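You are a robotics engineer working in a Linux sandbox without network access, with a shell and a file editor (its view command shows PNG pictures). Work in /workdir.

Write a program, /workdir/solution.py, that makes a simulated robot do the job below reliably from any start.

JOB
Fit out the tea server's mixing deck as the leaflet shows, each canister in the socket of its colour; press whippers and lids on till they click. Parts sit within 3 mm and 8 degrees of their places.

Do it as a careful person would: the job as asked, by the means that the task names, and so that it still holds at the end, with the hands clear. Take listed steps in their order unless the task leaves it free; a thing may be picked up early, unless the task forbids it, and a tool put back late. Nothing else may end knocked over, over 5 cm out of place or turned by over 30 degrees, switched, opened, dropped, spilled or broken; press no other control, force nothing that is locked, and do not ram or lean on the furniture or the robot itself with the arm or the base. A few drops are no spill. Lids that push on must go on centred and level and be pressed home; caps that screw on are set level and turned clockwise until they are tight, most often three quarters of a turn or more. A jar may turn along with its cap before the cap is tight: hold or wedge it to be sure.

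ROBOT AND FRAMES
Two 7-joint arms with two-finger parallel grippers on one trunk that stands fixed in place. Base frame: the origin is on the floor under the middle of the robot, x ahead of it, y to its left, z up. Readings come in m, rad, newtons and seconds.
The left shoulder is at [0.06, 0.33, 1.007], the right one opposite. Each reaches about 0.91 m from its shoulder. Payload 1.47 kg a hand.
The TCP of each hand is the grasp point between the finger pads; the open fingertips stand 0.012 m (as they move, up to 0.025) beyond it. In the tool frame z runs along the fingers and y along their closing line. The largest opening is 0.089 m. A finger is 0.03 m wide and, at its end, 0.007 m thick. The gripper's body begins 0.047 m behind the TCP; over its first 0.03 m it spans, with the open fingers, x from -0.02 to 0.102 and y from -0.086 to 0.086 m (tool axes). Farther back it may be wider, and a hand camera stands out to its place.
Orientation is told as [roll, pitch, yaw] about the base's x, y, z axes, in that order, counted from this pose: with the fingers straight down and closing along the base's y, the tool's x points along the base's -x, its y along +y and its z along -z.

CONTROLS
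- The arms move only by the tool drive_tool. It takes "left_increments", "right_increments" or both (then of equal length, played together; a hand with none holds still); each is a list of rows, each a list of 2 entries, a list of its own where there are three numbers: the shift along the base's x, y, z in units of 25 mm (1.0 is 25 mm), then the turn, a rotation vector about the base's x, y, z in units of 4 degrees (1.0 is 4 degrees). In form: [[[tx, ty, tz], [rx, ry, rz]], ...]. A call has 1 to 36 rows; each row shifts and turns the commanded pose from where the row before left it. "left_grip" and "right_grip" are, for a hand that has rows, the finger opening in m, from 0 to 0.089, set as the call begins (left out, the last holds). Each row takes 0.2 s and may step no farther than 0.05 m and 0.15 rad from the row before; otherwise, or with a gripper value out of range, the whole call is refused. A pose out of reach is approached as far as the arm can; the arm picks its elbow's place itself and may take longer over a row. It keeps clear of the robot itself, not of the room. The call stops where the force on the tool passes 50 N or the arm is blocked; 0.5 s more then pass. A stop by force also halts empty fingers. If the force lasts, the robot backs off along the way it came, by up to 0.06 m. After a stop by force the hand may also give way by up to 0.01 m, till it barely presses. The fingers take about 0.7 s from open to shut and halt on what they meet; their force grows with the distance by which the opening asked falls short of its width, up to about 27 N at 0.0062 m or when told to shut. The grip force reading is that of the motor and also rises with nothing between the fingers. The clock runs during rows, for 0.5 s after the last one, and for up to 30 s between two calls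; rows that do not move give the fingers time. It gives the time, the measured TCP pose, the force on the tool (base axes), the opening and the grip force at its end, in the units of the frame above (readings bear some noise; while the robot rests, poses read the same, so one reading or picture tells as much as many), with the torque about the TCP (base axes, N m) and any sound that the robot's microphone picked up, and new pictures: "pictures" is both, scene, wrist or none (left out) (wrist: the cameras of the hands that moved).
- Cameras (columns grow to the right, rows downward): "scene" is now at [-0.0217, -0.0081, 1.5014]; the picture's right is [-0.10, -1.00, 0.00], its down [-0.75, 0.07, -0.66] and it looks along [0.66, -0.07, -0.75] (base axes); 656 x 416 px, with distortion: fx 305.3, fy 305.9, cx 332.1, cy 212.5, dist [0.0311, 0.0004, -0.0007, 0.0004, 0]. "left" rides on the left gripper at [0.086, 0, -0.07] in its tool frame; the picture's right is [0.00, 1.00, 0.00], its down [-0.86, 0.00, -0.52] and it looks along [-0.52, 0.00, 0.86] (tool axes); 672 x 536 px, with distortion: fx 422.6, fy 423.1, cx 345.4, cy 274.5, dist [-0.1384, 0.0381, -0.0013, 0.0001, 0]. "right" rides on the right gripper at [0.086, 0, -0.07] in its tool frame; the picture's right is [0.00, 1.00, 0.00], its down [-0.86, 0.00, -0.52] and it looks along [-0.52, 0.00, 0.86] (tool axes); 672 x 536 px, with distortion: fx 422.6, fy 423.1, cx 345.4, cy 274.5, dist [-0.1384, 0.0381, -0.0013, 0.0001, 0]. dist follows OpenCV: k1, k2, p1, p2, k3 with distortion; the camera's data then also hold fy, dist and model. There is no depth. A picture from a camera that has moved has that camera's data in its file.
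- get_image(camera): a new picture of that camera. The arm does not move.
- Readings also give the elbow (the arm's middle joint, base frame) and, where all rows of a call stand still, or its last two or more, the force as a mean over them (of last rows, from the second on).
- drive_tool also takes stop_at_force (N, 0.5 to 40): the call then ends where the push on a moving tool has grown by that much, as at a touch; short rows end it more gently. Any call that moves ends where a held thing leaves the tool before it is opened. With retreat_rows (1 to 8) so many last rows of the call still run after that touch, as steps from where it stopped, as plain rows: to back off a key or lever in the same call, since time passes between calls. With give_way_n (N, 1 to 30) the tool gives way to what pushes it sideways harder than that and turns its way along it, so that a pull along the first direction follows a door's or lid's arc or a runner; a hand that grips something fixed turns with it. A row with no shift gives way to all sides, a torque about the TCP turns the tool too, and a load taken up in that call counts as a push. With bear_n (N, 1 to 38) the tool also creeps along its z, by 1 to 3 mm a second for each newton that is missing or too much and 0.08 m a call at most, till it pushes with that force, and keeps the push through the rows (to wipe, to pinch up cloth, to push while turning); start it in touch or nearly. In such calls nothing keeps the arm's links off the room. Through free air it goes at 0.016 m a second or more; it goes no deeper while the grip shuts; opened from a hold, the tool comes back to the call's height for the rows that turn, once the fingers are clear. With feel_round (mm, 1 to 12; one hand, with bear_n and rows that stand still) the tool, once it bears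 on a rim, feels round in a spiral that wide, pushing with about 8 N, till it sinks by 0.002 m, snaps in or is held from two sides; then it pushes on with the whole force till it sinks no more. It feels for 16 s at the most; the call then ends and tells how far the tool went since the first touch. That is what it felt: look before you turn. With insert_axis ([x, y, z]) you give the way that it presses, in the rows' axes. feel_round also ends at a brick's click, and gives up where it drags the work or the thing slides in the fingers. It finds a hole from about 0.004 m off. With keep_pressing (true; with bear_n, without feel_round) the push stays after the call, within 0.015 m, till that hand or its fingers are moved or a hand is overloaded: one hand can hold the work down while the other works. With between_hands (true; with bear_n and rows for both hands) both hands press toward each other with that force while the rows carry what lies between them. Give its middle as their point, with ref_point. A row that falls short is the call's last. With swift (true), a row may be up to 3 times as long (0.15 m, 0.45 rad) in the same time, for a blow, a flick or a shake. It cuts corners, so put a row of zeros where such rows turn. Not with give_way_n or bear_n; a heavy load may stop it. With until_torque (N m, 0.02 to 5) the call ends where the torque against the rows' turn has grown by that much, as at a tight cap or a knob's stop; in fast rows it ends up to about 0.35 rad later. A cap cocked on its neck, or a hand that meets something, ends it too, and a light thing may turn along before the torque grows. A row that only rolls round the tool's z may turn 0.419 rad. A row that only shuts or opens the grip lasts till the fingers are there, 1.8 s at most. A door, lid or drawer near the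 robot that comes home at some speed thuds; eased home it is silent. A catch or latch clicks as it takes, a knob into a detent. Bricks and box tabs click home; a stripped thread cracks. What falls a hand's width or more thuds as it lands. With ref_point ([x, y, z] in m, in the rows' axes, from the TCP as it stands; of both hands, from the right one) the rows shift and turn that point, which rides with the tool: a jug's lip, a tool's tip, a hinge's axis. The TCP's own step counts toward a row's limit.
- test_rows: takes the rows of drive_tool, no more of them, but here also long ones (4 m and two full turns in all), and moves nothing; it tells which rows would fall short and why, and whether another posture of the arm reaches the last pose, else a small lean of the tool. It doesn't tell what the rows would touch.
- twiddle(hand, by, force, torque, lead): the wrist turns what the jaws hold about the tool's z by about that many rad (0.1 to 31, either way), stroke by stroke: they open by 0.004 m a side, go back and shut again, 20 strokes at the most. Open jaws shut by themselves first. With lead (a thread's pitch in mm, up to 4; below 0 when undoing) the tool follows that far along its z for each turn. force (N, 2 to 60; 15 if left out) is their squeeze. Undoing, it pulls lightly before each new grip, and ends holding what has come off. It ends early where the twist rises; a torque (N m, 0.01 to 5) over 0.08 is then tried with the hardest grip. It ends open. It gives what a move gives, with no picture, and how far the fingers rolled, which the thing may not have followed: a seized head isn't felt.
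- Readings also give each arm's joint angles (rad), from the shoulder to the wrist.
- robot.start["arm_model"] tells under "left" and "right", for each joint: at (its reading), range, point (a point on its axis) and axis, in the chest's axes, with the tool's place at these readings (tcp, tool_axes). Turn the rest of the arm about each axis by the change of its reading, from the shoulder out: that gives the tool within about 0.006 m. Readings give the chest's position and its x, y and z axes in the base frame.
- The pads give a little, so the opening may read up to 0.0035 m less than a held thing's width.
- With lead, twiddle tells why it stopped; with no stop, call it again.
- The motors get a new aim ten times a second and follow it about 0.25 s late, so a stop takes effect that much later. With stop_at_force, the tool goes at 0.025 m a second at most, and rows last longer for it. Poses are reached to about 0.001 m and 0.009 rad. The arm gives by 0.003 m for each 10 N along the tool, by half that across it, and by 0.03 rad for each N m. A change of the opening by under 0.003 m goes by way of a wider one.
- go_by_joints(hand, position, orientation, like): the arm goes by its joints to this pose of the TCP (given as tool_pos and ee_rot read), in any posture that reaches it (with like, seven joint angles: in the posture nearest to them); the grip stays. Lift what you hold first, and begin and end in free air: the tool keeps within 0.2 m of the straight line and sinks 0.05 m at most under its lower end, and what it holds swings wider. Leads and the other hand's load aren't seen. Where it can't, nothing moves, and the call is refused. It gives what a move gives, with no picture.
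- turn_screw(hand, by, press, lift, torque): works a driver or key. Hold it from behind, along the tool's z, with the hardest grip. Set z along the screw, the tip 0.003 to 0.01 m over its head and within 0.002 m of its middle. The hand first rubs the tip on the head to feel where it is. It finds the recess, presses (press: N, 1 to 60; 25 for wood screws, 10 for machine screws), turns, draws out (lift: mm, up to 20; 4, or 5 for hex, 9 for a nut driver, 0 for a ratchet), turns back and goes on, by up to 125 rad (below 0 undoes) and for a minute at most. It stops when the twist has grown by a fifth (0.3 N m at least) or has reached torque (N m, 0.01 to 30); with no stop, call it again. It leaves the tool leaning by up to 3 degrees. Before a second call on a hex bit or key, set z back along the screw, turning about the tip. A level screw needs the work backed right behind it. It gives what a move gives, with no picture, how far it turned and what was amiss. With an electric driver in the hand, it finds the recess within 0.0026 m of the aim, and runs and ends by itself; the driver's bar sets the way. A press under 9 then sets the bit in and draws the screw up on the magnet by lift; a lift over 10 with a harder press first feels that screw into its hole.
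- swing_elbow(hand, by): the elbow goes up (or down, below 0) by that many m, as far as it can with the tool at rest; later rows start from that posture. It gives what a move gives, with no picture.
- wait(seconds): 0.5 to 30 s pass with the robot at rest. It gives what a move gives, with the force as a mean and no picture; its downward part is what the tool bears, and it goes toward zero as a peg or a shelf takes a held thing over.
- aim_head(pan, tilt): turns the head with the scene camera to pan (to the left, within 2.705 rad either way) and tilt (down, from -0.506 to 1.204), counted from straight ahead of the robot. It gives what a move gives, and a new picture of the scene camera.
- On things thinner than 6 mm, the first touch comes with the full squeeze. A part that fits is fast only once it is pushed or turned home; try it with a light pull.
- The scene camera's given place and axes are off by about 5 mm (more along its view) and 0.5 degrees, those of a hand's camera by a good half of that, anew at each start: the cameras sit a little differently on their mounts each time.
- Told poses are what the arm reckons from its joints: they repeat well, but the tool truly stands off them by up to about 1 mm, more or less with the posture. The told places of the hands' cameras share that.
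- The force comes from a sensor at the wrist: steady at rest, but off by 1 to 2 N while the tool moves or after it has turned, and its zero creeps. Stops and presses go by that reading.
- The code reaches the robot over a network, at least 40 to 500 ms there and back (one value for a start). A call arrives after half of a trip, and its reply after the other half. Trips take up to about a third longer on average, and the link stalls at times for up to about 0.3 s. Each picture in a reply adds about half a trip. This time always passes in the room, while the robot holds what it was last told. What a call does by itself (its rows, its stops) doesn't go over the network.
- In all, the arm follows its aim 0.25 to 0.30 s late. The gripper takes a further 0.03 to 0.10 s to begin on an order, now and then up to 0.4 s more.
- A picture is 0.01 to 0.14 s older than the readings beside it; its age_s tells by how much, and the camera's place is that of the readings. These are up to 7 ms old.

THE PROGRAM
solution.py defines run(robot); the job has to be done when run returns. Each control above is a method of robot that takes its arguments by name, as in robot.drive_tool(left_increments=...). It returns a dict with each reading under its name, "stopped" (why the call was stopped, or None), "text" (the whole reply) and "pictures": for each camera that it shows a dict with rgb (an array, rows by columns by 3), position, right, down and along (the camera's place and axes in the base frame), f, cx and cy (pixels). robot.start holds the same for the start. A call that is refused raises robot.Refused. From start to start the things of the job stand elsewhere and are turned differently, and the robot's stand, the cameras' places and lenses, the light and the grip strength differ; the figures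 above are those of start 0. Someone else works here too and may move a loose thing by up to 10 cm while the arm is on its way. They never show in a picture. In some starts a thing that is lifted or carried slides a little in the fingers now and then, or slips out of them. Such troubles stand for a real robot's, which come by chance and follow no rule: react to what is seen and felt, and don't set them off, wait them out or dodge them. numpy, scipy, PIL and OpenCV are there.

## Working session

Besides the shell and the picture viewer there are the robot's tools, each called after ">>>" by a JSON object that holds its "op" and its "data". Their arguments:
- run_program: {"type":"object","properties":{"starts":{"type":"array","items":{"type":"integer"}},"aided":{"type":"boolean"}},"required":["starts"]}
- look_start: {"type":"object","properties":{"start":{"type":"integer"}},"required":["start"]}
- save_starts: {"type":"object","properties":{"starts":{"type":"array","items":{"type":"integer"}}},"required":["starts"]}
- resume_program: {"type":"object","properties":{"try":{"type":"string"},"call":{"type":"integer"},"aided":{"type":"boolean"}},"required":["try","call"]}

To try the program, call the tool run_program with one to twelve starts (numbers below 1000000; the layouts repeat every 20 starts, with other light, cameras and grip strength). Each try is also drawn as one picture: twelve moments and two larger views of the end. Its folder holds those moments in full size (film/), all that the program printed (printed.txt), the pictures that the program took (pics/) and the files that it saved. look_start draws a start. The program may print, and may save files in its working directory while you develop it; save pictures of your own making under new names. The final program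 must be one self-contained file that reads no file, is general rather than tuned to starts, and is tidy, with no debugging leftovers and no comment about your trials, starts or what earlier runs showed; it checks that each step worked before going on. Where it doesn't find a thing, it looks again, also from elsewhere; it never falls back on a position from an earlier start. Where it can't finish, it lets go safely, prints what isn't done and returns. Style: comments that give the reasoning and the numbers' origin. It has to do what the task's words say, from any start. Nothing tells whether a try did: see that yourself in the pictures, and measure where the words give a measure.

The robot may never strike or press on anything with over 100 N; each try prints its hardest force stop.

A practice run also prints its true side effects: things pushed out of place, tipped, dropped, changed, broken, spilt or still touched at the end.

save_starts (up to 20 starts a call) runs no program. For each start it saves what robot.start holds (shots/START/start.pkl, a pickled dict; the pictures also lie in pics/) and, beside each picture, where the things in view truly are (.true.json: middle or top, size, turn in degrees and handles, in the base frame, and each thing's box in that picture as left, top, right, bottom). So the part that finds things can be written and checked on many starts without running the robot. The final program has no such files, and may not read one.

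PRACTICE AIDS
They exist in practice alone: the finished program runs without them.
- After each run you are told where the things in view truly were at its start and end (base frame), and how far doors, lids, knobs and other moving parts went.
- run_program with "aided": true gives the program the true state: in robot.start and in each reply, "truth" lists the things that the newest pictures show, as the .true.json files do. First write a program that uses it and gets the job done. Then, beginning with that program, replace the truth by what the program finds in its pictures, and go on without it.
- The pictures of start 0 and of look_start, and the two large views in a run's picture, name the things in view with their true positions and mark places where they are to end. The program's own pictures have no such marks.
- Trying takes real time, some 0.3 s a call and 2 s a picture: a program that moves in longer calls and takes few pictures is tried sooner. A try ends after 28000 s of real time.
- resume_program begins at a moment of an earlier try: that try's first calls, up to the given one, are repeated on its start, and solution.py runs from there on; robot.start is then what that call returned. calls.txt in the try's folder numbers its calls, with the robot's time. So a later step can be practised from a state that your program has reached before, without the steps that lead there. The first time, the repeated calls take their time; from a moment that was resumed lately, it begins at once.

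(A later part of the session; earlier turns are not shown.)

```bash
cd /workdir; cat dev/p0_head.py dev/p1_geometry.py dev/p2_things.py dev/p3_view.py
```

```text
"""Fits out the tea server's mixing deck in the leaflet's order: bowls, whippers, funnels, canisters, lids.

Seeing: every thing has a model of boxes and cylinders. Colour tells where to try a model, and its edges are
then pulled onto the picture's. Looks at the deck from several sides calibrate the hands' cameras first.

Fitting: the parts have about 1 mm of play, no more than the arm's own error. So a held part and its place are
measured in one and the same picture, just before the part goes straight down under a force limit. It counts as
fitted when it has gone deep enough, or has clicked, and a further picture shows it there.

Trouble: a step that fails its check raises Trouble. The hand is then emptied, everything is looked for anew,
a fallen part is stood up again, and the job goes on from what is still to be done.

Lengths are in m and angles in degrees, unless a comment says otherwise.
"""
from contextlib import suppress
from dataclasses import dataclass
from functools import cached_property, lru_cache

import numpy as np
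import cv2
from scipy.optimize import least_squares
from scipy.spatial.transform import Rotation

MM = 0.001
X, Y, Z = np.eye(3)


# ---------------------------------------------------------------- poses (4 x 4 matrices)

def shift(x=0.0, y=0.0, z=0.0):
    pose = np.eye(4)
    pose[:3, 3] = x, y, z
    return pose


def turn(axis, degrees):
    pose = np.eye(4)
    pose[:3, :3] = Rotation.from_rotvec(np.radians(degrees) * np.asarray(axis, float)).as_matrix()
    return pose


def inverse(pose):
    back = np.eye(4)
    back[:3, :3] = pose[:3, :3].T
    back[:3, 3] = -pose[:3, :3].T @ pose[:3, 3]
    return back


def apply(pose, points):
    return np.asarray(points) @ pose[:3, :3].T + pose[:3, 3]


def nudged(pose, twist):
    """The pose shifted by twist[:3] and turned about its own origin by twist[3:], in the outer axes."""
    moved = pose.copy()
    moved[:3, :3] = Rotation.from_rotvec(twist[3:]).as_matrix() @ pose[:3, :3]
    moved[:3, 3] += twist[:3]
    return moved


def twist_to(pose, goal):
    """The twist that nudges pose to goal."""
    return np.r_[goal[:3, 3] - pose[:3, 3], Rotation.from_matrix(goal[:3, :3] @ pose[:3, :3].T).as_rotvec()]


def yaw_of(pose):
    return np.degrees(np.arctan2(pose[1, 0], pose[0, 0]))


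def lean_of(pose):
    return np.degrees(np.arccos(np.clip(pose[2, 2], -1, 1)))


def levelled(pose, z):
    """The pose stood upright at height z."""
    return shift(*pose[:2, 3], z) @ turn(Z, yaw_of(pose))


def wrapped(degrees, period=360.0):
    return (degrees + period / 2) % period - period / 2


def unit(vectors):
    return vectors / np.maximum(np.linalg.norm(vectors, axis=-1, keepdims=True), 1e-12)


# ---------------------------------------------------------------- shapes

class Solid:
    """A box, or an upright cylinder that fills it, between two corners (mm), with a hollow if given."""

    def __init__(self, low, high, is_round=False, hollow=None):
        low, high = np.minimum(low, high) * MM, np.maximum(low, high) * MM
        self.middle, self.half = (low + high) / 2, (high - low) / 2
        self.is_round, self.hollow = is_round, hollow

    def crossing(self, eye, rays, grow):
        """Where each ray, eye + t * ray, enters and leaves the solid (hollow ignored) grown by grow."""
        start, half = eye - self.middle, self.half + grow
        rays = np.where(np.abs(rays) < 1e-9, 1e-9, rays)
        near, far = (-np.sign(rays) * half - start) / rays, (np.sign(rays) * half - start) / rays
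        if not self.is_round:
            return near.max(1), far.min(1)
        a = rays[:, 0] ** 2 + rays[:, 1] ** 2
        b = rays[:, :2] @ start[:2]
        square = b * b - a * (start[:2] @ start[:2] - half[0] ** 2)
        root = np.sqrt(np.maximum(square, 0))
        leave = np.where(square > 0, np.minimum((root - b) / a, far[:, 2]), -np.inf)
        return np.maximum((-root - b) / a, near[:, 2]), leave

    def first_hit(self, eye, rays, grow):
        """The t at which each ray first meets the solid; infinite where it misses."""
        enter, leave = self.crossing(eye, rays, grow)
        enter = np.maximum(enter, 0)
        if self.hollow:
            into, out = self.hollow.crossing(eye, rays, -grow)
            enter = np.where((into <= enter) & (enter < out), out, enter)
        return np.where(enter < leave, enter, np.inf)

    def distance(self, points):
        """Signed distance of points from the solid."""
        away = np.abs(points - self.middle)
        if self.is_round:
            away = np.c_[np.hypot(away[:, 0], away[:, 1]) - self.half[0], away[:, 2] - self.half[2]]
        else:
            away = away - self.half
        outside = np.linalg.norm(np.maximum(away, 0), axis=1) + np.minimum(away.max(1), 0)
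        return np.maximum(outside, -self.hollow.distance(points)) if self.hollow else outside

    def skeleton(self):
        """Points along the solid's outer edges."""
        if self.is_round:
            angles = np.arange(24) * np.pi / 12
            points = [np.c_[np.cos(angles), np.sin(angles), np.full(24, level)] for level in (-1, 1)]
        else:
            counts = np.clip(self.half // (3 * MM) + 2, 2, 14).astype(int)
            points = [np.roll([step, a, b], axis) for axis in range(3) for step in np.linspace(-1, 1, counts[axis])
                      for a in (-1, 1) for b in (-1, 1)]
        return self.middle + self.half * np.vstack(points)


def cylinder(radius, z0, z1, x=0.0, y=0.0, hollow=None):
    return Solid([x - radius, y - radius, z0], [x + radius, y + radius, z1], True, hollow)


@dataclass
class Edges:
    """Samples on the edges of a shape."""
    points: np.ndarray
    along: np.ndarray
    weight: np.ndarray
    slack: np.ndarray       # where a rounded crease shows depends on the light, by about this much

    def __getitem__(self, which):
        return Edges(*(column[which] for column in vars(self).values()))

    def __len__(self):
        return len(self.points)


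class Shape:
    """Solids, which hide things and are kept clear of, and sample points on the edges that a picture shows.

    Each sample has a place, the edge's direction, the normals of the two faces that meet there and the
    radius that the edge is rounded with. All arguments are in mm.
    """

    def __init__(self, *solids, spacing=2.0):
        self.solids, self.spacing = list(solids), spacing
        self.edges = np.zeros((0, 13))
        self.walls = np.zeros((0, 4))

    def _add(self, points, along, face1, face2, rounding):
        parts = np.broadcast_arrays(points, along, face1, face2)
        axis = (parts[0] - rounding * (parts[2] + parts[3])) * MM
        self.edges = np.r_[self.edges, np.c_[axis, parts[1], parts[2], parts[3], np.full(len(axis), rounding * MM)]]

    def line(self, start, end, face1, face2, rounding=0.0):
        start, end = np.array(start, float), np.array(end, float)
        length = np.linalg.norm(end - start)
        count = max(1, int(length / self.spacing - 0.3))
        spared = min(0.3, (rounding + 0.5) / length)         # corners blur, so they are left out
        steps = spared + (1 - 2 * spared) * (np.arange(count) + 0.5) / count
        self._add(start + steps[:, None] * (end - start), (end - start) / length, face1, face2, rounding)

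    def rim(self, corners, z, side, level, rounding=0.0, closed=True):
        """Edges round an anticlockwise polygon. Its wall faces out or in (side), its flat up or down (level)."""
        corners = np.c_[corners, np.full(len(corners), z)]
        for start, end in list(zip(corners, np.roll(corners, -1, 0)))[:None if closed else -1]:
            self.line(start, end, side * unit(np.cross(end - start, Z)), level * Z, rounding)

    def block(self, x0, x1, y0, y1, z0, z1, rounding=0.0, levels=(1, -1)):
        corners = oblong(x0, x1, y0, y1)
        for level in levels:
            self.rim(corners, z1 if level > 0 else z0, 1, level, rounding)
        for (x, y), (sx, sy) in zip(corners, oblong(-1, 1, -1, 1)):
            self.line([x, y, z0], [x, y, z1], sx * X, sy * Y, rounding)

    def circle(self, radius, z, side, level, rounding=0.0, count=48):
        angles = (np.arange(count) + 0.5) * 2 * np.pi / count
        out = np.c_[np.cos(angles), np.sin(angles), np.zeros(count)]
        self._add(radius * out + z * Z, np.cross(Z, out), side * out, level * Z, rounding)

    def wall(self, radius, z0, z1, x=0.0, y=0.0, count=6):
        """The side of an upright cylinder, whose outline depends on where it is seen from."""
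        heights = z0 + (z1 - z0) * (np.arange(count) + 0.5) / count
        self.walls = np.r_[self.walls, np.c_[np.tile([x, y], (count, 1)), heights, np.full(count, radius)] * MM]

    def outline(self, eye):
        """The edge samples that face eye."""
        axis, along, face1, face2 = (self.edges[:, k:k + 3] for k in (0, 3, 6, 9))
        rounding, to_eye = self.edges[:, 12:], unit(eye - self.edges[:, :3])
        seen1, seen2 = (face1 * to_eye).sum(1) > 0, (face2 * to_eye).sum(1) > 0
        out = np.cross(along, to_eye)
        length, out = np.linalg.norm(out, axis=1), unit(out)        # an edge that points at the eye shows little
        out *= np.where((out * (face1 + face2)).sum(1, keepdims=True) < 0, -1, 1)
        silhouette = seen1 != seen2
        points = axis + rounding * np.where(silhouette[:, None], out, unit(face1 + face2))
        # Creases show less well than silhouettes, and lower edges sink into the thing's own shadow.
        weight = length * np.where(silhouette & (face2[:, 2] > -0.5), 1, 0.5)
        keep = seen1 | seen2
        found = [Edges(points, along, weight, np.where(silhouette, 0, 0.4 * rounding[:, 0]))[keep]]
        flat = np.c_[eye[:2] - self.walls[:, :2], np.zeros(len(self.walls))]
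        sine = np.minimum(self.walls[:, 3:] / np.linalg.norm(flat, axis=1, keepdims=True), 1)
        for side in (1, -1):
            out = sine * unit(flat) + side * np.sqrt(1 - sine ** 2) * np.cross(Z, unit(flat))
            points, count = self.walls[:, :3] + self.walls[:, 3:] * out, len(out)
            found.append(Edges(points, np.tile(Z, (count, 1)), np.ones(count), np.zeros(count))[sine[:, 0] < 0.9])
        return Edges(*(np.concatenate(column) for column in zip(*(vars(edges).values() for edges in found))))

    @cached_property
    def nose(self):
        """The same with only the edges of the spout or chute, which tell which way it is turned."""
        nose = Shape(*self.solids)
        nose.edges = self.edges[self.edges[:, 0] < -30 * MM]
        return nose

    @cached_property
    def skeleton(self):
        return np.vstack([solid.skeleton() for solid in self.solids])

    @cached_property
    def sketch(self):
        """A few hundred of the skeleton's points."""
        return self.skeleton[np.linspace(0, len(self.skeleton) - 1, 300).astype(int)]

    @cached_property
    def bounds(self):
        return Solid(self.skeleton.min(0) / MM, self.skeleton.max(0) / MM)

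    def first_hit(self, pose, eye, rays, grow=0.0):
        eye, rays = apply(inverse(pose), eye), rays @ pose[:3, :3]
        return np.min([solid.first_hit(eye, rays, grow) for solid in self.solids], axis=0)

    def is_near(self, pose, points, margin):
        """Which of the points (an array of any shape) come nearer than margin."""
        points = apply(inverse(pose), points)
        near = (np.abs(points - self.bounds.middle) < self.bounds.half + margin).all(-1)
        if near.any():
            near[near] = np.min([solid.distance(points[near]) for solid in self.solids], axis=0) < margin
        return near


def are_apart(movers, obstacles, margin):
    """Whether all movers keep margin from all obstacles; both are lists of (shape, pose)."""
    return not any(shape.is_near(pose, apply(at, other.skeleton), margin).any()
                   or other.is_near(at, apply(pose, shape.skeleton), margin).any()
                   for shape, pose in movers for other, at in obstacles)


def oblong(x0, x1, y0, y1):
    return np.array([[x0, y0], [x1, y0], [x1, y1], [x0, y1]], float)


# ---------------------------------------------------------------- the things of the job
# Sizes are in mm, measured by fitting the shapes to close pictures. Each origin is the middle of the
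# underside. x points from the bowls to the canisters, so spouts and chutes point along -x.

LANES = (78.0, 0.0, -78.0)      # y of the three stations on the deck
RING_X, SOCKET_X, DECK_TOP = -37.0, 42.0, 20.0
MOST_TURN = 6                   # degrees; the job allows 8, and a picture tells a bowl's turn to about 1


def deck_shape():
    shape = Shape(Solid([-85, -120, 0], [85, 120, DECK_TOP - 1]), spacing=3.5)
    angles = np.radians(np.arange(-7, 8) * 22.5)        # a ring is 14 sides of a 16-gon, open for the spout
    ring = np.c_[np.cos(angles), np.sin(angles)]
    for y in LANES:
        outer = (SOCKET_X - 33.6, SOCKET_X + 33.6, y - 28.6, y + 28.6)
        inner = (SOCKET_X - 29.7, SOCKET_X + 29.7, y - 24.7, y + 24.7)
        shape.solids += [Solid([outer[0], outer[2], DECK_TOP], [outer[1], outer[3], 29.1],
                               hollow=Solid([inner[0] - 0.6, inner[2] - 0.6, 0], [inner[1] + 0.6, inner[3] + 0.6, 50])),
                         cylinder(31.5, DECK_TOP, 27.4, RING_X, y, hollow=cylinder(28.3, 0, 50, RING_X, y)),
                         cylinder(2, DECK_TOP, 40, RING_X, y)]
        shape.block(*outer, DECK_TOP, 29.1)
        shape.rim(oblong(*inner), 29.1, -1, 1, rounding=3.1)
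        shape.rim(oblong(*inner), DECK_TOP, -1, -1)
        for radius, side, rounding in ((32.1, 1, 0.0), (27.75, -1, 2.6)):
            shape.rim(ring * radius + [RING_X, y], 27.4, side, 1, rounding, closed=False)
            shape.rim(ring * radius + [RING_X, y], DECK_TOP, side, -1, closed=False)
    return shape


def bowl_shape():
    shape = Shape(cylinder(26.9, 0, 34.2, hollow=cylinder(24.4, 4.2, 50)), Solid([-44, -7.3, 0], [-25, 7.3, 11.8]))
    shape.circle(26.9, 34.2, 1, 1)
    shape.circle(24.4, 34.2, -1, 1)
    shape.circle(26.9, 0, 1, -1)
    shape.wall(26.9, 0, 34.2)
    shape.circle(3.75, 4.2, -1, 1, count=12)
    shape.block(-44.7, -23, -8, 8, 0, 12.5, rounding=3.4)
    return shape


def whipper_shape():
    shape = Shape(cylinder(15.9, 0, 1.9), cylinder(6.4, 0, 38.3, hollow=cylinder(3, -5, 20)))
    shape.circle(15.9, 0, 1, -1)
    shape.circle(15.9, 1.9, 1, 1)
    shape.circle(6.4, 38.3, 1, 1, count=24)
    shape.wall(6.4, 6, 38.3, count=12)
    return shape


def funnel_shape():
    shape = Shape(cylinder(26.95, 5.7, 19.8, hollow=cylinder(22.8, -5, 50)),
                  cylinder(23, 0, 5.7, hollow=cylinder(18.9, -5, 50)))
    shape.circle(26.95, 19.8, 1, 1)
    shape.circle(22.8, 19.8, -1, 1)
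    shape.circle(26.95, 5.7, 1, -1)
    shape.wall(26.95, 5.7, 19.8, count=4)
    shape.circle(16.85, 0, -1, -1)
    shape.circle(23, 0, 1, -1)
    return shape


def canister_shape():
    shape = Shape(Solid([-29, -24, 0], [29, 24, 80.5], hollow=Solid([-26.1, -21.1, 71.4], [26.1, 21.1, 100])),
< truncated lines 338-386 >
...((6.3, 16),), seat=(SOCKET_X, 96), lead=6, clicks=True, carrier=CANISTER, stand_off=70)
LEAFLET_ORDER = (BOWL, WHIPPER, FUNNEL, CANISTER, LID)


@dataclass(eq=False)
class Part:
    kind: Kind
    pose: np.ndarray
    hue: float = None       # canisters only
    lane: int = None        # set once it is fitted


# Everything lies on a board that is 10 mm thick. The deck stands in its middle, and the leaflet 200 mm behind that.
BOARD = np.array([170, 370]) * MM       # half its size
TABLE = Shape(Solid([-170, -370, -40], [170, 370, 0]), Solid([-200, -700, -40], [500, 700, -10]))
LEAFLET = Shape(Solid([190, -260, -10], [330, 300, 250]))


class Bench:
    """What is known to be where."""

    def __init__(self, deck):
        self.board, self.deck, self.parts = deck, deck, []

    @property
    def level(self):
        return self.board[2, 3]

    @property
    def load(self):
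        """The parts that are fitted."""
        return [part for part in self.parts if part.lane is not None]

    def move_deck(self, pose):
        for part in self.load:
            part.pose = pose @ inverse(self.deck) @ part.pose
        self.deck = pose

    def things(self, *without):
        """Shapes and poses of the deck and the parts."""
        return [(DECK, self.deck)] + [(part.kind.shape, part.pose) for part in self.parts if part not in without]

    def obstacles(self, *without):
        return self.things(*without) + [(TABLE, self.board), (LEAFLET, self.board)]

    def is_clear(self, movers, margin, *without):
        """The leaflet leans away, so it needs no margin."""
        obstacles = self.obstacles(*without)
        return are_apart(movers, obstacles[:-1], margin) and are_apart(movers, obstacles[-1:], -5 * MM)

    def missing(self, kind):
        return len(LANES) - sum(part.kind is kind for part in self.parts)

    def missing_kinds(self):
        """The plainest colours come first."""
        return [kind for kind in (CANISTER, FUNNEL, WHIPPER, BOWL, LID) if self.missing(kind)]

    def is_on_board(self, points, margin=0.0):
        return (np.abs(apply(inverse(self.board), points)[..., :2]) < BOARD + margin).all(-1)

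    def stands(self, pose):
        """Whether a part in this pose stands upright on the board."""
        return lean_of(pose) < 2.5 and abs(pose[2, 3] - self.level) < 4 * MM

    def strays(self):
        """The parts that neither stand on the board nor are fitted, the uppermost first."""
        strays = [part for part in self.parts if part.lane is None and not self.stands(part.pose)]
        return sorted(strays, key=lambda part: -apply(part.pose, part.kind.shape.bounds.middle)[2])

    def fitted(self, kind, lane):
        return next((part for part in self.parts if part.kind is kind and part.lane == lane), None)

    def is_pinned(self, part):
        """Whether a part has clicked in, or lies under one that has."""
        cover = {BOWL: WHIPPER, CANISTER: LID}.get(part.kind, part.kind)
        return part.lane is not None and cover.clicks and self.fitted(cover, part.lane) is not None

    def is_seated(self, part, lane):
        """The job allows 3 mm; the rest of that is left for the picture's error."""
        if part.kind.carrier and not self.fitted(part.kind.carrier, lane):
            return False
        offset = inverse(self.seat(part.kind, lane)) @ part.pose
        turned = wrapped(yaw_of(offset), part.kind.period) if part.kind.period else 0
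        return np.linalg.norm(offset[:3, 3]) < 2.2 * MM and lean_of(offset) < 2 and abs(turned) < MOST_TURN

    def seat(self, kind, lane):
        """The pose of a fitted part."""
        if kind.carrier:
            return self.fitted(kind.carrier, lane).pose @ shift(z=(kind.seat[1] - kind.carrier.seat[1]) * MM)
        return self.deck @ shift(kind.seat[0] * MM, LANES[lane] * MM, kind.seat[1] * MM)


# ---------------------------------------------------------------- pictures

EDGE_STRENGTH = 5.0     # tone step per px that stands clear of the cameras' grain


class View:
    """One picture, with the camera's pose (x right, y down, z along) and the things that block its sight."""

    def __init__(self, picture, pose, blockers=()):
        self.picture, self.rgb = picture, picture["rgb"]
        self.pose, self.eye, self.blockers = pose, pose[:3, 3], list(blockers)
        self.lens = np.array([[picture["f"], 0, picture["cx"]], [0, picture["fy"], picture["cy"]], [0, 0, 1]])
        self.distortion = np.array(picture["dist"], float)
        # The root evens out contrast between lit and shaded parts.
        self.tone = cv2.GaussianBlur(np.sqrt(self.rgb.astype(np.float32) + 4) * 16, (0, 0), 0.7)

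    @cached_property
    def coarse(self):
        """The same at half the size, for searching in wider steps."""
        told = self.picture
        small = dict(rgb=cv2.resize(self.rgb, None, fx=0.5, fy=0.5, interpolation=cv2.INTER_AREA), dist=told["dist"],
                     f=told["f"] / 2, fy=told["fy"] / 2, cx=told["cx"] / 2 - 0.25, cy=told["cy"] / 2 - 0.25)
        return View(small, self.pose, self.blockers)

    @cached_property
    def ridges(self):
        """For eight directions across an edge: how near each pixel lies to a clear edge (0 to 1)."""
        gx, gy = (cv2.Sobel(self.tone, cv2.CV_32F, *order, scale=1 / 8) for order in ((1, 0), (0, 1)))
        xx, xy, yy = (gx * gx).sum(2), (gx * gy).sum(2), (gy * gy).sum(2)
        maps = []
        for angle in np.arange(8) * np.pi / 8:
            c, s = np.float32(np.cos(angle)), np.float32(np.sin(angle))
            square = np.maximum(c * c * xx + 2 * c * s * xy + s * s * yy, 0)
            slope = np.sqrt(square)
            ahead, behind = (cv2.warpAffine(slope, np.float32([[1, 0, k * c], [0, 1, k * s]]), slope.shape[::-1])
                             for k in (1, -1))
            crest = (slope >= ahead) & (slope >= behind) & (square > 0.8 * (xx + yy))
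            clear = crest * np.clip(slope / EDGE_STRENGTH - 0.4, 0, 1)
            maps.append(np.minimum(3.0 * cv2.GaussianBlur(clear, (0, 0), 1.3), 1))
        return np.array(maps)

    def project(self, points):
        local = (points - self.eye) @ self.pose[:3, :3]
        depth = np.maximum(local[..., 2], 1e-3)
        x, y = np.clip(local[..., 0] / depth, -1.6, 1.6), np.clip(local[..., 1] / depth, -1.6, 1.6)
        k1, k2, p1, p2, k3 = self.distortion
        r2 = x * x + y * y
        gain = 1 + r2 * (k1 + r2 * (k2 + r2 * k3))
        x, y = x * gain + 2 * p1 * x * y + p2 * (r2 + 2 * x * x), y * gain + p1 * (r2 + 2 * y * y) + 2 * p2 * x * y
        return np.stack([self.lens[0, 0] * x + self.lens[0, 2], self.lens[1, 1] * y + self.lens[1, 2]], -1)

    def rays(self, pixels):
        flat = cv2.undistortPoints(np.asarray(pixels, float).reshape(-1, 1, 2), self.lens, self.distortion)[:, 0]
        return unit(np.c_[flat, np.ones(len(flat))] @ self.pose[:3, :3].T)

    def on_level(self, pixels, z):
        """The points at height z that these pixels show."""
        rays = self.rays(pixels)
        return self.eye + rays * (z - self.eye[2]) / np.minimum(rays[:, 2:], -1e-3)

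    def inside(self, pixels, margin=4):
        height, width = self.rgb.shape[:2]
        return ((pixels > margin) & (pixels < np.array([width, height]) - 1 - margin)).all(-1)

    @staticmethod
    def sample(image, pixels):
        """The image, interpolated at pixels of any shape (..., 2)."""
        rows = pixels.reshape(len(pixels), -1, 2).astype(np.float32)
        values = cv2.remap(image, rows[..., 0], rows[..., 1], cv2.INTER_LINEAR, borderMode=cv2.BORDER_REPLICATE)
        return values.reshape(pixels.shape[:-1] + image.shape[2:])

    def in_sight(self, points, others=()):
        """Which points lie in the picture with no blocker and none of the others (shape, pose) before them."""
        free = self.inside(self.project(points))
        for shape, pose in self.blockers + list(others):
            free &= shape.first_hit(pose, self.eye, points - self.eye, 0.4 * MM) > 0.985
        return free

    def edges_of(self, shape, pose, others=()):
        """The edge samples of a shape that are in sight, in the shape's axes."""
        edges = shape.outline(apply(inverse(pose), self.eye))
        placed = apply(pose, edges.points)
        before_itself = shape.first_hit(pose, self.eye, placed - self.eye, -0.3 * MM) > 1
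        return edges[self.in_sight(placed, others) & before_itself]

    def across(self, pose, edges):
        """Pixels of edge samples, and unit vectors across the edge there."""
        pixels = self.project(apply(pose, edges.points))
        along = self.project(apply(pose, edges.points + 1e-4 * edges.along)) - pixels
        return pixels, unit(along[:, ::-1] * [1, -1])

    def on_ridges(self, pose, edges):
        """Pixels of edge samples, and which of the eight directions runs across each."""
        pixels, normals = self.across(pose, edges)
        return pixels, np.round(np.arctan2(normals[:, 1], normals[:, 0]) * 8 / np.pi).astype(int) % 8

    def scale_at(self, points):
        """Pixels per m at these points."""
        return self.lens[0, 0] / np.linalg.norm(points - self.eye, axis=-1)

    def nearest_edge(self, pixels, normals, reach):
        """Offset (px along the normal) and strength of the clearest colour step within reach of each pixel."""
        steps = np.arange(-np.ceil(reach.max()) - 1, np.ceil(reach.max()) + 1.01, 0.5)
        side = normals[:, ::-1] * [1, -1]
        places = (pixels[:, None, None] + steps[None, :, None, None] * normals[:, None, None]
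                  + np.array([-1.5, 0, 1.5])[None, None, :, None] * side[:, None, None])
        profile = self.sample(self.tone, places).mean(2)
        slope = np.linalg.norm(profile[:, 2:] - profile[:, :-2], axis=2)
        before, middle, after = slope[:, :-2], slope[:, 1:-1], slope[:, 2:]
        steps = steps[2:-2]
        out = steps / reach[:, None]
        merit = np.where((middle >= before) & (middle > after) & (np.abs(out) <= 1), middle / (middle + 25), 0)
        best = (merit * np.exp(-0.9 * out ** 2)).argmax(1)
        rows = np.arange(len(best))
        before, middle, after = before[rows, best], middle[rows, best], after[rows, best]
        offset = steps[best] + 0.25 * np.clip((after - before) / np.maximum(2 * middle - before - after, 1e-6), -1, 1)
        return offset, np.where(merit[rows, best] > 0, middle, 0)


@dataclass
class Fit:
    """A right pose has a share of 0.8 or more; a wrong one, among other things' edges, about 0.5."""
    pose: np.ndarray
    share: float    # of the edge samples in sight, how many lie on an edge in the picture
    shown: float    # of the edge samples that face the camera, how many are in sight
    merit: float    # samples on an edge count for the pose, the others against it, hidden ones not at all


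def judge(view, shape, pose, others=()):
    """How well the picture bears out a pose."""
    edges = view.edges_of(shape, pose, others)
    if len(edges) < 12:
        return Fit(pose, 0.0, 0.0, 0.0)
    scale = view.scale_at(apply(pose, edges.points))
    _, strength = view.nearest_edge(*view.across(pose, edges), np.maximum(0.4 * MM * scale, 1.0) + edges.slack * scale)
    share = np.average(np.clip(strength / EDGE_STRENGTH * 2.5 - 0.75, 0, 1), weights=edges.weight)
    shown = len(edges) / len(shape.outline(apply(inverse(pose), view.eye)))
    return Fit(pose, share, shown, (share - 0.55) * edges.weight.sum())


def pulls(view, shape, pose, others, reach):
    """For each edge sample: how far off the picture's edge lies, how a twist changes that, weight and leeway."""
    edges = view.edges_of(shape, pose, others)
    if len(edges) < 12:
        return np.zeros((0, 9))
    pixels, normals = view.across(pose, edges)
    slack = edges.slack * view.scale_at(apply(pose, edges.points))
    offset, strength = view.nearest_edge(pixels, normals, reach + slack)
    slopes = [((view.project(apply(nudged(pose, step), edges.points)) - pixels) * normals).sum(1) / 1e-5
              for step in np.eye(6) * 1e-5]
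    trust = np.clip(strength / EDGE_STRENGTH - 0.6, 0, 1) * edges.weight / (1 + 2 * slack) ** 2
    return np.column_stack([offset, *slopes, trust, 0.3 * reach + slack])


def refine(view, shape, pose, spread, others=(), reaches=(6, 4, 3, 2, 2), axes=np.eye(3), more_views=()):
    """Pull a pose onto the picture's edges, which are sought within each of reaches (px) in turn.

    spread tells how far the pose may be off: three shifts (m) and three turns (rad), along axes.
    """
    anchor, both = pose, np.kron(np.eye(2), axes)
    stiffness = both @ np.diag(np.asarray(spread, float) ** -2) @ both.T
    for reach in reaches:
        rows = np.vstack([pulls(each, shape, pose, others, reach) for each in (view, *more_views)])
        offset, slopes, trust, leeway = rows[:, 0], rows[:, 1:7], rows[:, 7], rows[:, 8]
        twist = np.zeros(6)
        for _ in range(5):
            # Neighbouring samples err together, so each counts as a reading good to 1 px only.
            weight = trust / (1 + ((offset - slopes @ twist) / leeway) ** 2) ** 2
            twist = np.linalg.solve(slopes.T @ (slopes * weight[:, None]) + stiffness,
                                    slopes.T @ (weight * offset) + stiffness @ twist_to(pose, anchor))
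        pose = nudged(pose, twist)
    return judge(view, shape, pose, others)


def best_fit(view, shape, starts, spread, others=(), **options):
    return max((refine(view, shape, start, spread, others, **options) for start in starts), key=lambda fit: fit.merit)


def span(reach, step):
    """Values from -reach to reach."""
    return np.arange(-int(reach / step), int(reach / step) + 1) * step


def grid(*ranges):
    """Every combination of the given values (mm), as rows in m."""
    return np.stack(np.meshgrid(*ranges), -1).reshape(-1, len(ranges)) * MM


def search(view, shape, poses, shifts, others=(), most=140):
    """The poses, each with the shift that lays most of its edges on the picture's, best first."""
    found = []
    height, width = view.rgb.shape[:2]
    for pose in poses:
        edges = view.edges_of(shape, pose, others)
        if len(edges) < 12:
            continue
        stride = 1 + len(edges) // most
        edges = edges[::stride]
        _, direction = view.on_ridges(pose, edges)
        pixels = np.round(view.project(apply(pose, edges.points) + shifts[:, None])).astype(int)
        nearness = view.ridges[direction, pixels[..., 1].clip(0, height - 1), pixels[..., 0].clip(0, width - 1)]
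        scores = stride * (nearness - 0.35) @ edges.weight       # clutter alone comes to about 0.35
        found.append((scores.max(), shift(*shifts[scores.argmax()]) @ pose))
    return [pose for _, pose in sorted(found, key=lambda entry: -entry[0])]


def told_camera(picture):
    pose = shift(*picture["position"])
    pose[:3, :3] = Rotation.from_matrix(np.c_[picture["right"], picture["down"], picture["along"]]).as_matrix()
    return pose
```

```bash
cd /workdir; sed -n 60,118p dev/p2_things.py; cat dev/p4_find.py
```

```text
    shape.circle(23, 0, 1, -1)
    return shape


def canister_shape():
    shape = Shape(Solid([-29, -24, 0], [29, 24, 80.5], hollow=Solid([-26.1, -21.1, 71.4], [26.1, 21.1, 100])),
                  Solid([-79.4, -8.2, 57.6], [-29, 8.2, 70.8]), spacing=3)
    shape.block(-29, 29, -24, 24, 0, 80.5)
    shape.rim(oblong(-26.1, 26.1, -21.1, 21.1), 80.4, -1, 1)
    shape.rim(oblong(-26.1, 26.1, -21.1, 21.1), 71.4, -1, -1)
    shape.block(-80.2, -25, -9, 9, 56.8, 71.6, rounding=4.7)
    return shape


def lid_shape():
    shape = Shape(Solid([-28.5, -23.6, 6.3], [28.5, 23.6, 15.9]), Solid([-25, -20, 0], [25, 20, 6.3]))
    shape.block(-28.8, 28.8, -23.9, 23.9, 6, 16.2, rounding=2)
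    shape.block(-25, 25, -20, 20, 0, 6, levels=(-1,))
    return shape


@dataclass(eq=False)
class Kind:
    """What parts of one sort have in common; lengths in mm."""
    name: str
    shape: Shape
    height: float
    widths: tuple       # between the pads: across y and, for a box, across x
    period: int         # degrees about its z after which it is the same again; 0 for a round thing
    floors: tuple       # heights to which the fingers may reach down on it, best first
    waists: tuple       # where it can be held from any side: lowest and highest z, and the width if that differs
    seat: tuple         # x and z of its place on the deck
    lead: float         # how far above its place it can first touch something
    clicks: bool = False
    carrier: "Kind" = None      # what it sits on, if not on the deck
    stand_off: float = 0        # how far before its place it is held for a picture, if it would hide the place

    @property
    def flats(self):
        """The turns at which the pads meet it squarely. A round part is a 16-gon that would roll off its corners."""
        return np.arange(0, 360, 90) if len(self.widths) == 2 else np.arange(11.25 if self.period else 0, 360, 22.5)


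DECK = deck_shape()
# The floors keep the fingers above what the part goes into, or (whipper) inside the bowl.
BOWL = Kind("bowl", bowl_shape(), height=34, widths=(53,), period=360, floors=(11, 16, 21),
            waists=((0, 34),), seat=(RING_X, 20), lead=20)
WHIPPER = Kind("whipper", whipper_shape(), height=39, widths=(13,), period=0, floors=(19, 23, 27),
               waists=((2, 38), (0, 2, 32)), seat=(RING_X, 25), lead=15, clicks=True)
FUNNEL = Kind("funnel", funnel_shape(), height=20, widths=(54,), period=0, floors=(7, 9),
              waists=((6, 20),), seat=(RING_X, 48), lead=6, carrier=BOWL)
CANISTER = Kind("canister", canister_shape(), height=82, widths=(48, 58), period=360, floors=(46, 54, 62),
                waists=((0, 80),), seat=(SOCKET_X, 20), lead=9)
LID = Kind("lid", lid_shape(), height=16, widths=(48, 58), period=180, floors=(7, 8.5),
           waists=((6.3, 16),), seat=(SOCKET_X, 96), lead=6, clicks=True, carrier=CANISTER, stand_off=70)
LEAFLET_ORDER = (BOWL, WHIPPER, FUNNEL, CANISTER, LID)


@dataclass(eq=False)


# ---------------------------------------------------------------- finding things

# How far a resting thing may seem off: the arm's own error, about 1 mm, shows in its height and lean too.
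RESTING = (2 * MM, 2 * MM, 1.2 * MM, 0.008, 0.008, 0.03)
NEUTRAL = (-0.1, 0.18)  # the tint of grey, counted from that of the tan board
# Which tints, log(red / green) and log(blue / green) counted from the board's, a part may show.
TINTS = {
    BOWL: lambda red, blue: (blue > 0.07) & (red < -0.03) & (red > -0.22),
    WHIPPER: lambda red, blue: (blue < -0.2) & (red > -0.12) & (red < -0.35 * blue),
    FUNNEL: lambda red, blue: (blue > 0.3) & (red < -0.22),
    CANISTER: lambda red, blue: ((red < -0.17) & (blue < -0.1)) | ((red > 0.13) & (blue > -0.5)),
    LID: lambda red, blue: (blue > 0.1) & (red < -0.03) & (red > -0.22),
}


class Colours:
    """A picture's tints on a coarse raster. They count from the board's, which takes out the camera's colour cast."""
    STEP = 4

    def __init__(self, view, bench):
        self.view = view
        height, width = view.rgb.shape[:2]
        self.pixels = np.stack(np.meshgrid(np.arange(2, width, self.STEP), np.arange(2, height, self.STEP)), -1)
        self.rays = view.rays(self.pixels)
        logs = np.log(view.sample(cv2.GaussianBlur(view.rgb, (0, 0), 1.2), self.pixels) + 8.0)
        tints = logs[..., [0, 2]] - logs[..., [1]]
        self.unexplained = ~self.covered(view.blockers + bench.things(), 3 * MM)
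        points = view.on_level(self.pixels, bench.level).reshape(*self.unexplained.shape, 3)
        bare = bench.is_on_board(points) & self.unexplained
        self.tints = tints - np.median(tints[bare if bare.sum() > 100 else self.unexplained], axis=0)
        self.unexplained &= bench.is_on_board(points, np.array([40, 150]) * MM)      # not floor, not leaflet

    def depth(self, things, grow):
        hits = [shape.first_hit(pose, self.view.eye, self.rays, grow) for shape, pose in things]
        return np.min(hits, axis=0).reshape(self.pixels.shape[:2])

    def covered(self, things, grow):
        return np.isfinite(self.depth(things, grow))

    def like(self, kind):
        return TINTS[kind](self.tints[..., 0], self.tints[..., 1])

    def promise(self, alike, blur):
        """How much each place looks like a part: of its colour, and with edges that run more than one way."""
        ridges = np.stack([self.view.sample(ridge, self.pixels / 2) for ridge in self.view.coarse.ridges], -1)
        ridges, twice = ridges * self.unexplained[..., None], np.arange(8) * np.pi / 4
        layers = np.dstack([alike & self.unexplained, ridges @ np.c_[np.ones(8), np.cos(twice), np.sin(twice)]])
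        colour, edges, cosine, sine = np.moveaxis(cv2.GaussianBlur(layers.astype(np.float32), (0, 0), blur), -1, 0)
        return colour * np.minimum((edges - np.hypot(cosine, sine)) * blur, 1)

    def hue(self, shape, pose):
        """A thing's hue: about -13 for red, -46 for brown, -120 for green. Glare pales a colour but keeps its hue."""
        tints = self.tints[self.covered([(shape, pose)], -1 * MM)]
        if not len(tints):
            return np.nan
        red, blue = np.median(tints, axis=0) - NEUTRAL
        return np.degrees(np.arctan2(blue, red))


def find_deck(view, guess, reach, step, angles, heights):
    """The deck, within reach (mm) of a guess, as a hand's camera shows it."""
    poses = [guess @ shift(z=height * MM) @ turn(Z, angle) for angle in angles for height in heights]
    starts = search(view.coarse, DECK, poses, grid(span(reach, step), span(reach, step), [0]))[:4]
    return best_fit(view, DECK, [guess] + starts, [0.01] * 3 + [0.008, 0.008, 0.03])


def refit(view, shape, pose, others, reach=3.5):
    """The fit of a resting thing whose pose is known to a few mm."""
    steps = span(reach, 0.7)
    starts = [pose] + search(view.coarse, shape, [pose], grid(steps, steps, [0]), others)
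    fit = best_fit(view, shape, starts, RESTING, others)
    if fit.share > 0.95:
        return fit
    # Edges run side by side as little as 1 mm apart, and a fit can settle on the wrong ones.
    starts = [shift(*step) @ fit.pose for step in 1.2 * MM * np.array([X, -X, Y, -Y])]
    return max(fit, best_fit(view, shape, starts, RESTING, others, reaches=(3, 2, 2)), key=lambda fit: fit.merit)


def follow_deck(view, bench):
    """The fit of the deck with its parts on it. It is a loose thing too, and may have been moved by up to 10 cm."""
    def fit_at(pose):
        load = [(part.kind.shape, pose @ inverse(bench.deck) @ part.pose) for part in bench.load]
        return refit(view, DECK, pose, load + bench.things(*bench.load)[1:], reach=5)

    fit = fit_at(bench.deck)
    if fit.share > 0.75:
        return fit
    poses = [bench.deck @ turn(Z, angle) for angle in span(40, 1.5)]
    starts = search(view.coarse, DECK, poses, grid(span(110, 2), span(110, 2), [0]))
    return max([fit] + [fit_at(start) for start in starts[:8]], key=lambda fit: fit.merit)


def fit_held(view, shape, tool, hold, gap):
    """The fit of a part in the fingers, and whether it has slid. The pads let it sink and pitch, little else."""
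    pose, axes = tool @ hold, tool[:3, :3]
    starts = [pose] + search(view.coarse, shape, [pose], grid(span(3, 0.6), span(1.2, 0.6), [0]) @ axes.T)
    still = best_fit(view, shape, starts, [1 * MM, 1 * MM, 1 * MM, 0.005, 0.005, 0.01], axes=axes, reaches=(5, 4, 3, 2))
    if still.share > 0.74:
        return still, False
    pad = tool @ shift(z=fingertip(gap) - 8 * MM)
    poses = [pad @ turn(Y, angle) @ inverse(pad) @ pose for angle in span(36, 3)]
    starts = search(view.coarse, shape, poses, grid(span(14, 0.9), span(2, 0.9), 9 + span(9, 1.2)) @ axes.T, most=100)
    slid = best_fit(view, shape, [still.pose] + starts[:8], [2 * MM, 0.5 * MM, 2 * MM, 0.005, 0.05, 0.01], axes=axes)
    note("held", still.share, twist_to(hold, inverse(tool) @ still.pose) * 1e3, slid.share, twist_to(hold, inverse(tool) @ slid.pose) * 1e3)  #DBG
    # Depth is hard to tell from one picture, so a slide is believed only if it fits clearly better.
    if slid.share < still.share + 0.15 or slid.merit < still.merit:
        return still, False
    twist = twist_to(pose, slid.pose)
    return slid, np.linalg.norm(twist[:3]) > 4 * MM or np.linalg.norm(twist[3:]) > np.radians(2)


def find_near(view, kind, middle, level, others):
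    """The best fit of a part that stands on a level near middle."""
    place = shift(middle[0], middle[1], level)
    angles = range(0, kind.period or 1, 30 if kind is BOWL else 8)
    rough = search(view.coarse, kind.shape, [place @ turn(Z, angle) for angle in angles],
                   grid(span(27, 1.5), span(27, 1.5), [0]), others, most=100)
    angles = range(0, 360, 4) if kind is BOWL else span(6 if kind.period else 0, 2)
    shifts, starts = grid(span(2.8, 0.7), span(2.8, 0.7), [0]), []
    for pose in rough[:3]:
        starts += search(view, kind.shape, [pose @ turn(Z, angle) for angle in angles], shifts, others, most=300)[:1]
    return best_fit(view, kind.shape, starts or [place], RESTING, others)


def is_plain(view, kind, fit, others):
    """Whether a fit leaves no doubt about the part's pose; for that a spout or chute has to show too."""
    if kind.period == 360:
        nose = judge(view, kind.shape.nose, fit.pose, others)
        note("nose", nose.share, nose.shown)  #DBG
        if nose.share < 0.62 or nose.shown < 0.25:
            return False
    return fit.share > 0.78 and fit.shown > 0.3


def find_parts(view, bench):
    """Add the missing parts that stand on the board: colour tells where to try, edges decide.

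    Gives the places that are left in doubt.
    """
    colours, doubts = Colours(view, bench), []
    for kind in bench.missing_kinds():
        size = kind.widths[0] * MM * view.lens[0, 0] / (view.eye[2] - bench.level) / Colours.STEP
        untried = colours.like(kind)
        for _ in range(8):
            promise = colours.promise(untried, max(0.4 * size, 3))
            if not bench.missing(kind) or promise.max() < 0.1:
                break
            pixel = colours.pixels.reshape(-1, 2)[promise.argmax()]
            middle = view.on_level(pixel, bench.level + 0.6 * kind.height * MM)[0]
            fit = find_near(view, kind, middle, bench.level, bench.things())
            inside = colours.covered([(kind.shape, fit.pose)], -0.5 * MM)
            note("find", kind.name, promise.max(), middle * 1e3, fit.share, fit.shown, colours.like(kind)[inside].sum() / (inside.sum() + 1), fit.pose)  #DBG
            if (bench.is_on_board(fit.pose[:3, 3]) and is_plain(view, kind, fit, bench.things())
                    and colours.like(kind)[inside].mean() > 0.4):
                bench.parts.append(Part(kind, levelled(fit.pose, bench.level), colours.hue(kind.shape, fit.pose)))
                colours.unexplained &= ~colours.covered([(kind.shape, fit.pose)], 3 * MM)
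            else:
                untried &= np.linalg.norm(colours.pixels - pixel, axis=2) > 25 * MM * view.scale_at(middle)
                # Beside the board, grey is the table's colour.
                if promise.max() > 0.2 and (bench.is_on_board(middle, -5 * MM) or kind not in (BOWL, LID)):
                    doubts.append(middle)
    return doubts


def evidence(views, bench, kind, points):
    """By view, edge direction and point in space: how much (-3 to 5) speaks for an edge of a part that is missing."""
    volumes, possible = [], np.ones(len(points), bool)
    for view in views:
        ridges = view.coarse.ridges - 0.3
        known = np.zeros(ridges.shape, np.uint8)
        for shape, pose in bench.things():
            edges = view.edges_of(shape, pose, [thing for thing in bench.things() if thing[1] is not pose])
            pixels, direction = view.coarse.on_ridges(pose, edges)
            for near in (-1, 0, 1):
                known[(direction + near) % 8, pixels[:, 1].round().astype(int), pixels[:, 0].round().astype(int)] = 1
        # The edges of known things speak for nothing new.
        ridges = np.array([np.where(cv2.dilate(mask, np.ones((5, 5))), np.minimum(ridge, 0),
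                                    cv2.dilate(ridge, np.ones((3, 3)))) for ridge, mask in zip(ridges, known)])
        colours, pixels = Colours(view, bench), view.project(points)
        seen = view.inside(pixels)
        column, row = (pixels * seen[:, None]).astype(int).T
        raster = row // Colours.STEP, column // Colours.STEP
        depth = colours.depth(view.blockers + bench.obstacles(), 0)[raster]
        seen &= np.linalg.norm(points - view.eye, axis=1) < depth + 3 * MM
        possible &= ~seen | cv2.dilate(colours.like(kind).astype(np.uint8), np.ones((5, 5)))[raster].astype(bool)
        volumes.append(np.round(6.7 * ridges).astype(np.int8)[:, row // 2, column // 2] * seen)
    return np.where(possible, volumes, np.int8(-3))


def attitudes(kind):
    """All the ways in which a part can be turned, about 14 degrees apart."""
    for lean in np.linspace(0, 180, 13):
        for azimuth in np.linspace(0, 360, 1 + int(24 * np.sin(np.radians(lean))), endpoint=False):
            for spin in range(0, kind.period or 1, 36 if kind is BOWL else 15):
                yield turn(Z, azimuth) @ turn(Y, lean) @ turn(Z, spin)


def likely_poses(views, bench, kind, middle):
    """For each attitude, the place within 70 mm of middle where the views agree best on the edges; best first."""
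    shape, cell, inner = kind.shape, 2.5 * MM, 57
    rim = int(np.linalg.norm(shape.bounds.half) / cell) + 2
    size = inner + 2 * rim
    first = np.r_[middle[:2] - inner // 2 * cell, bench.level - 10 * MM]
    volumes = evidence(views, bench, kind, first + cell * (np.indices((size,) * 3).reshape(3, -1).T - rim))
    found = []
    for attitude in attitudes(kind):
        attitude, scores = attitude @ shift(*-shape.bounds.middle), np.zeros((inner,) * 3, np.float32)
        pose = shift(*first + inner // 2 * cell) @ attitude
        for view, volume in zip(views, volumes):
            edges = view.edges_of(shape, pose)
            if len(edges) < 12:
                continue
            weight = edges.weight.sum()
            edges = edges[np.searchsorted(np.cumsum(edges.weight), (np.arange(48) + 0.5) / 48 * weight)]
            cells = np.round(apply(attitude, edges.points) / cell).astype(int) + rim
            starts = np.ravel_multi_index((view.on_ridges(pose, edges)[1], *cells.T), (8, size, size, size))
            # A shifted run of the volume holds one sample's evidence for all places at once; a byte takes 24 of them.
            for batch in starts.reshape(2, 24):
                total = np.zeros((inner, size, size), np.int8)
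                for start in batch:
                    run = volume.ravel()[start:start + total.size]
                    total.ravel()[:len(run)] += run
                scores += np.float32(weight) * total[:, :inner, :inner]
        place = first + cell * np.array(np.unravel_index(scores.argmax(), scores.shape))
        found.append((scores.max(), shift(*place) @ attitude))
    return [pose for _, pose in sorted(found, key=lambda entry: -entry[0])]


def fit_fallen(views, bench, shape, start):
    """The fit of a part in several views. Unless very clear, it has to rest on something and not sink into it."""
    others, spread = bench.things(), [5 * MM] * 3 + [0.15] * 3
    pose = refine(views[0], shape, start, spread, others, (9, 7, 5, 4, 3, 3), more_views=views[1:]).pose
    # The views disagree by up to 1 mm, so each may shift the pose a little before it judges.
    fits = [refine(view, shape, pose, [0.5 * MM] * 3 + [0.005] * 3, others, (3, 2)) for view in views]
    shown = np.array([fit.shown + 1e-3 for fit in fits])
    share = np.average([fit.share for fit in fits], weights=shown)
    sinks, touches = (not are_apart([(shape, pose)], bench.obstacles(), margin) for margin in (-4 * MM, 3 * MM))
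    belief = 1 if touches and not sinks else 0.6 if share > 0.85 and shown.mean() > 0.4 else 0
    return Fit(pose, share, shown.mean(), belief * sum(fit.merit for fit in fits))


def find_fallen(views, bench, kind, middle):
    """The pose of a part that lies in any way within 70 mm of middle, from several views; or None."""
    fits = [fit_fallen(views, bench, kind.shape, start) for start in likely_poses(views, bench, kind, middle)[:40]]
    # A fit may have settled on edges that run beside the right ones.
    fits += [fit_fallen(views, bench, kind.shape, shift(*step) @ fit.pose)
             for fit in sorted(fits, key=lambda fit: -fit.share)[:2] for step in 3.5 * MM * np.array([X, Y, Z, -X, -Y, -Z])]
    best = max(fits, key=lambda fit: fit.merit)
    note("fallen", kind.name, best.share, best.shown, best.merit, best.pose, apply(best.pose, kind.shape.bounds.middle) * 1e3)  #DBG
    return best.pose if best.share > 0.68 and best.merit > 5 else None


def calibrate(sightings):
    """The deck's pose and both cameras' mounts that best explain sightings: (camera, its pose, the deck's pose)."""
    first = levelled(sightings[0][2], sightings[0][2][2, 3])

    def errors(values):
        deck, mounts = nudged(first, values[:6]), values[6:].reshape(2, 6)
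        misses = [twist_to(deck, camera @ nudged(np.eye(4), mounts[which]) @ inverse(camera) @ seen)
                  for which, camera, seen in sightings]
        # A sighting is good to 0.5 mm; a mount is told to 5 mm and 8 mrad; the bench is level to 2 mrad.
        return np.r_[(np.array(misses) * [1, 1, 1, 0.3, 0.3, 0.5] / (0.5 * MM)).ravel(),
                     (mounts / np.repeat([5 * MM, 0.008], 3)).ravel(), values[3:5] / 0.002]

    values = least_squares(errors, np.zeros(18), x_scale=1e-3, loss="soft_l1").x
    note("calib rms", np.std(errors(values)[:-14]) * 0.5)  #DBG
    mounts = [nudged(np.eye(4), mount) for mount in values[6:].reshape(2, 6)]
    return nudged(first, values[:6] * [1, 1, 1, 0, 0, 1]), mounts
```

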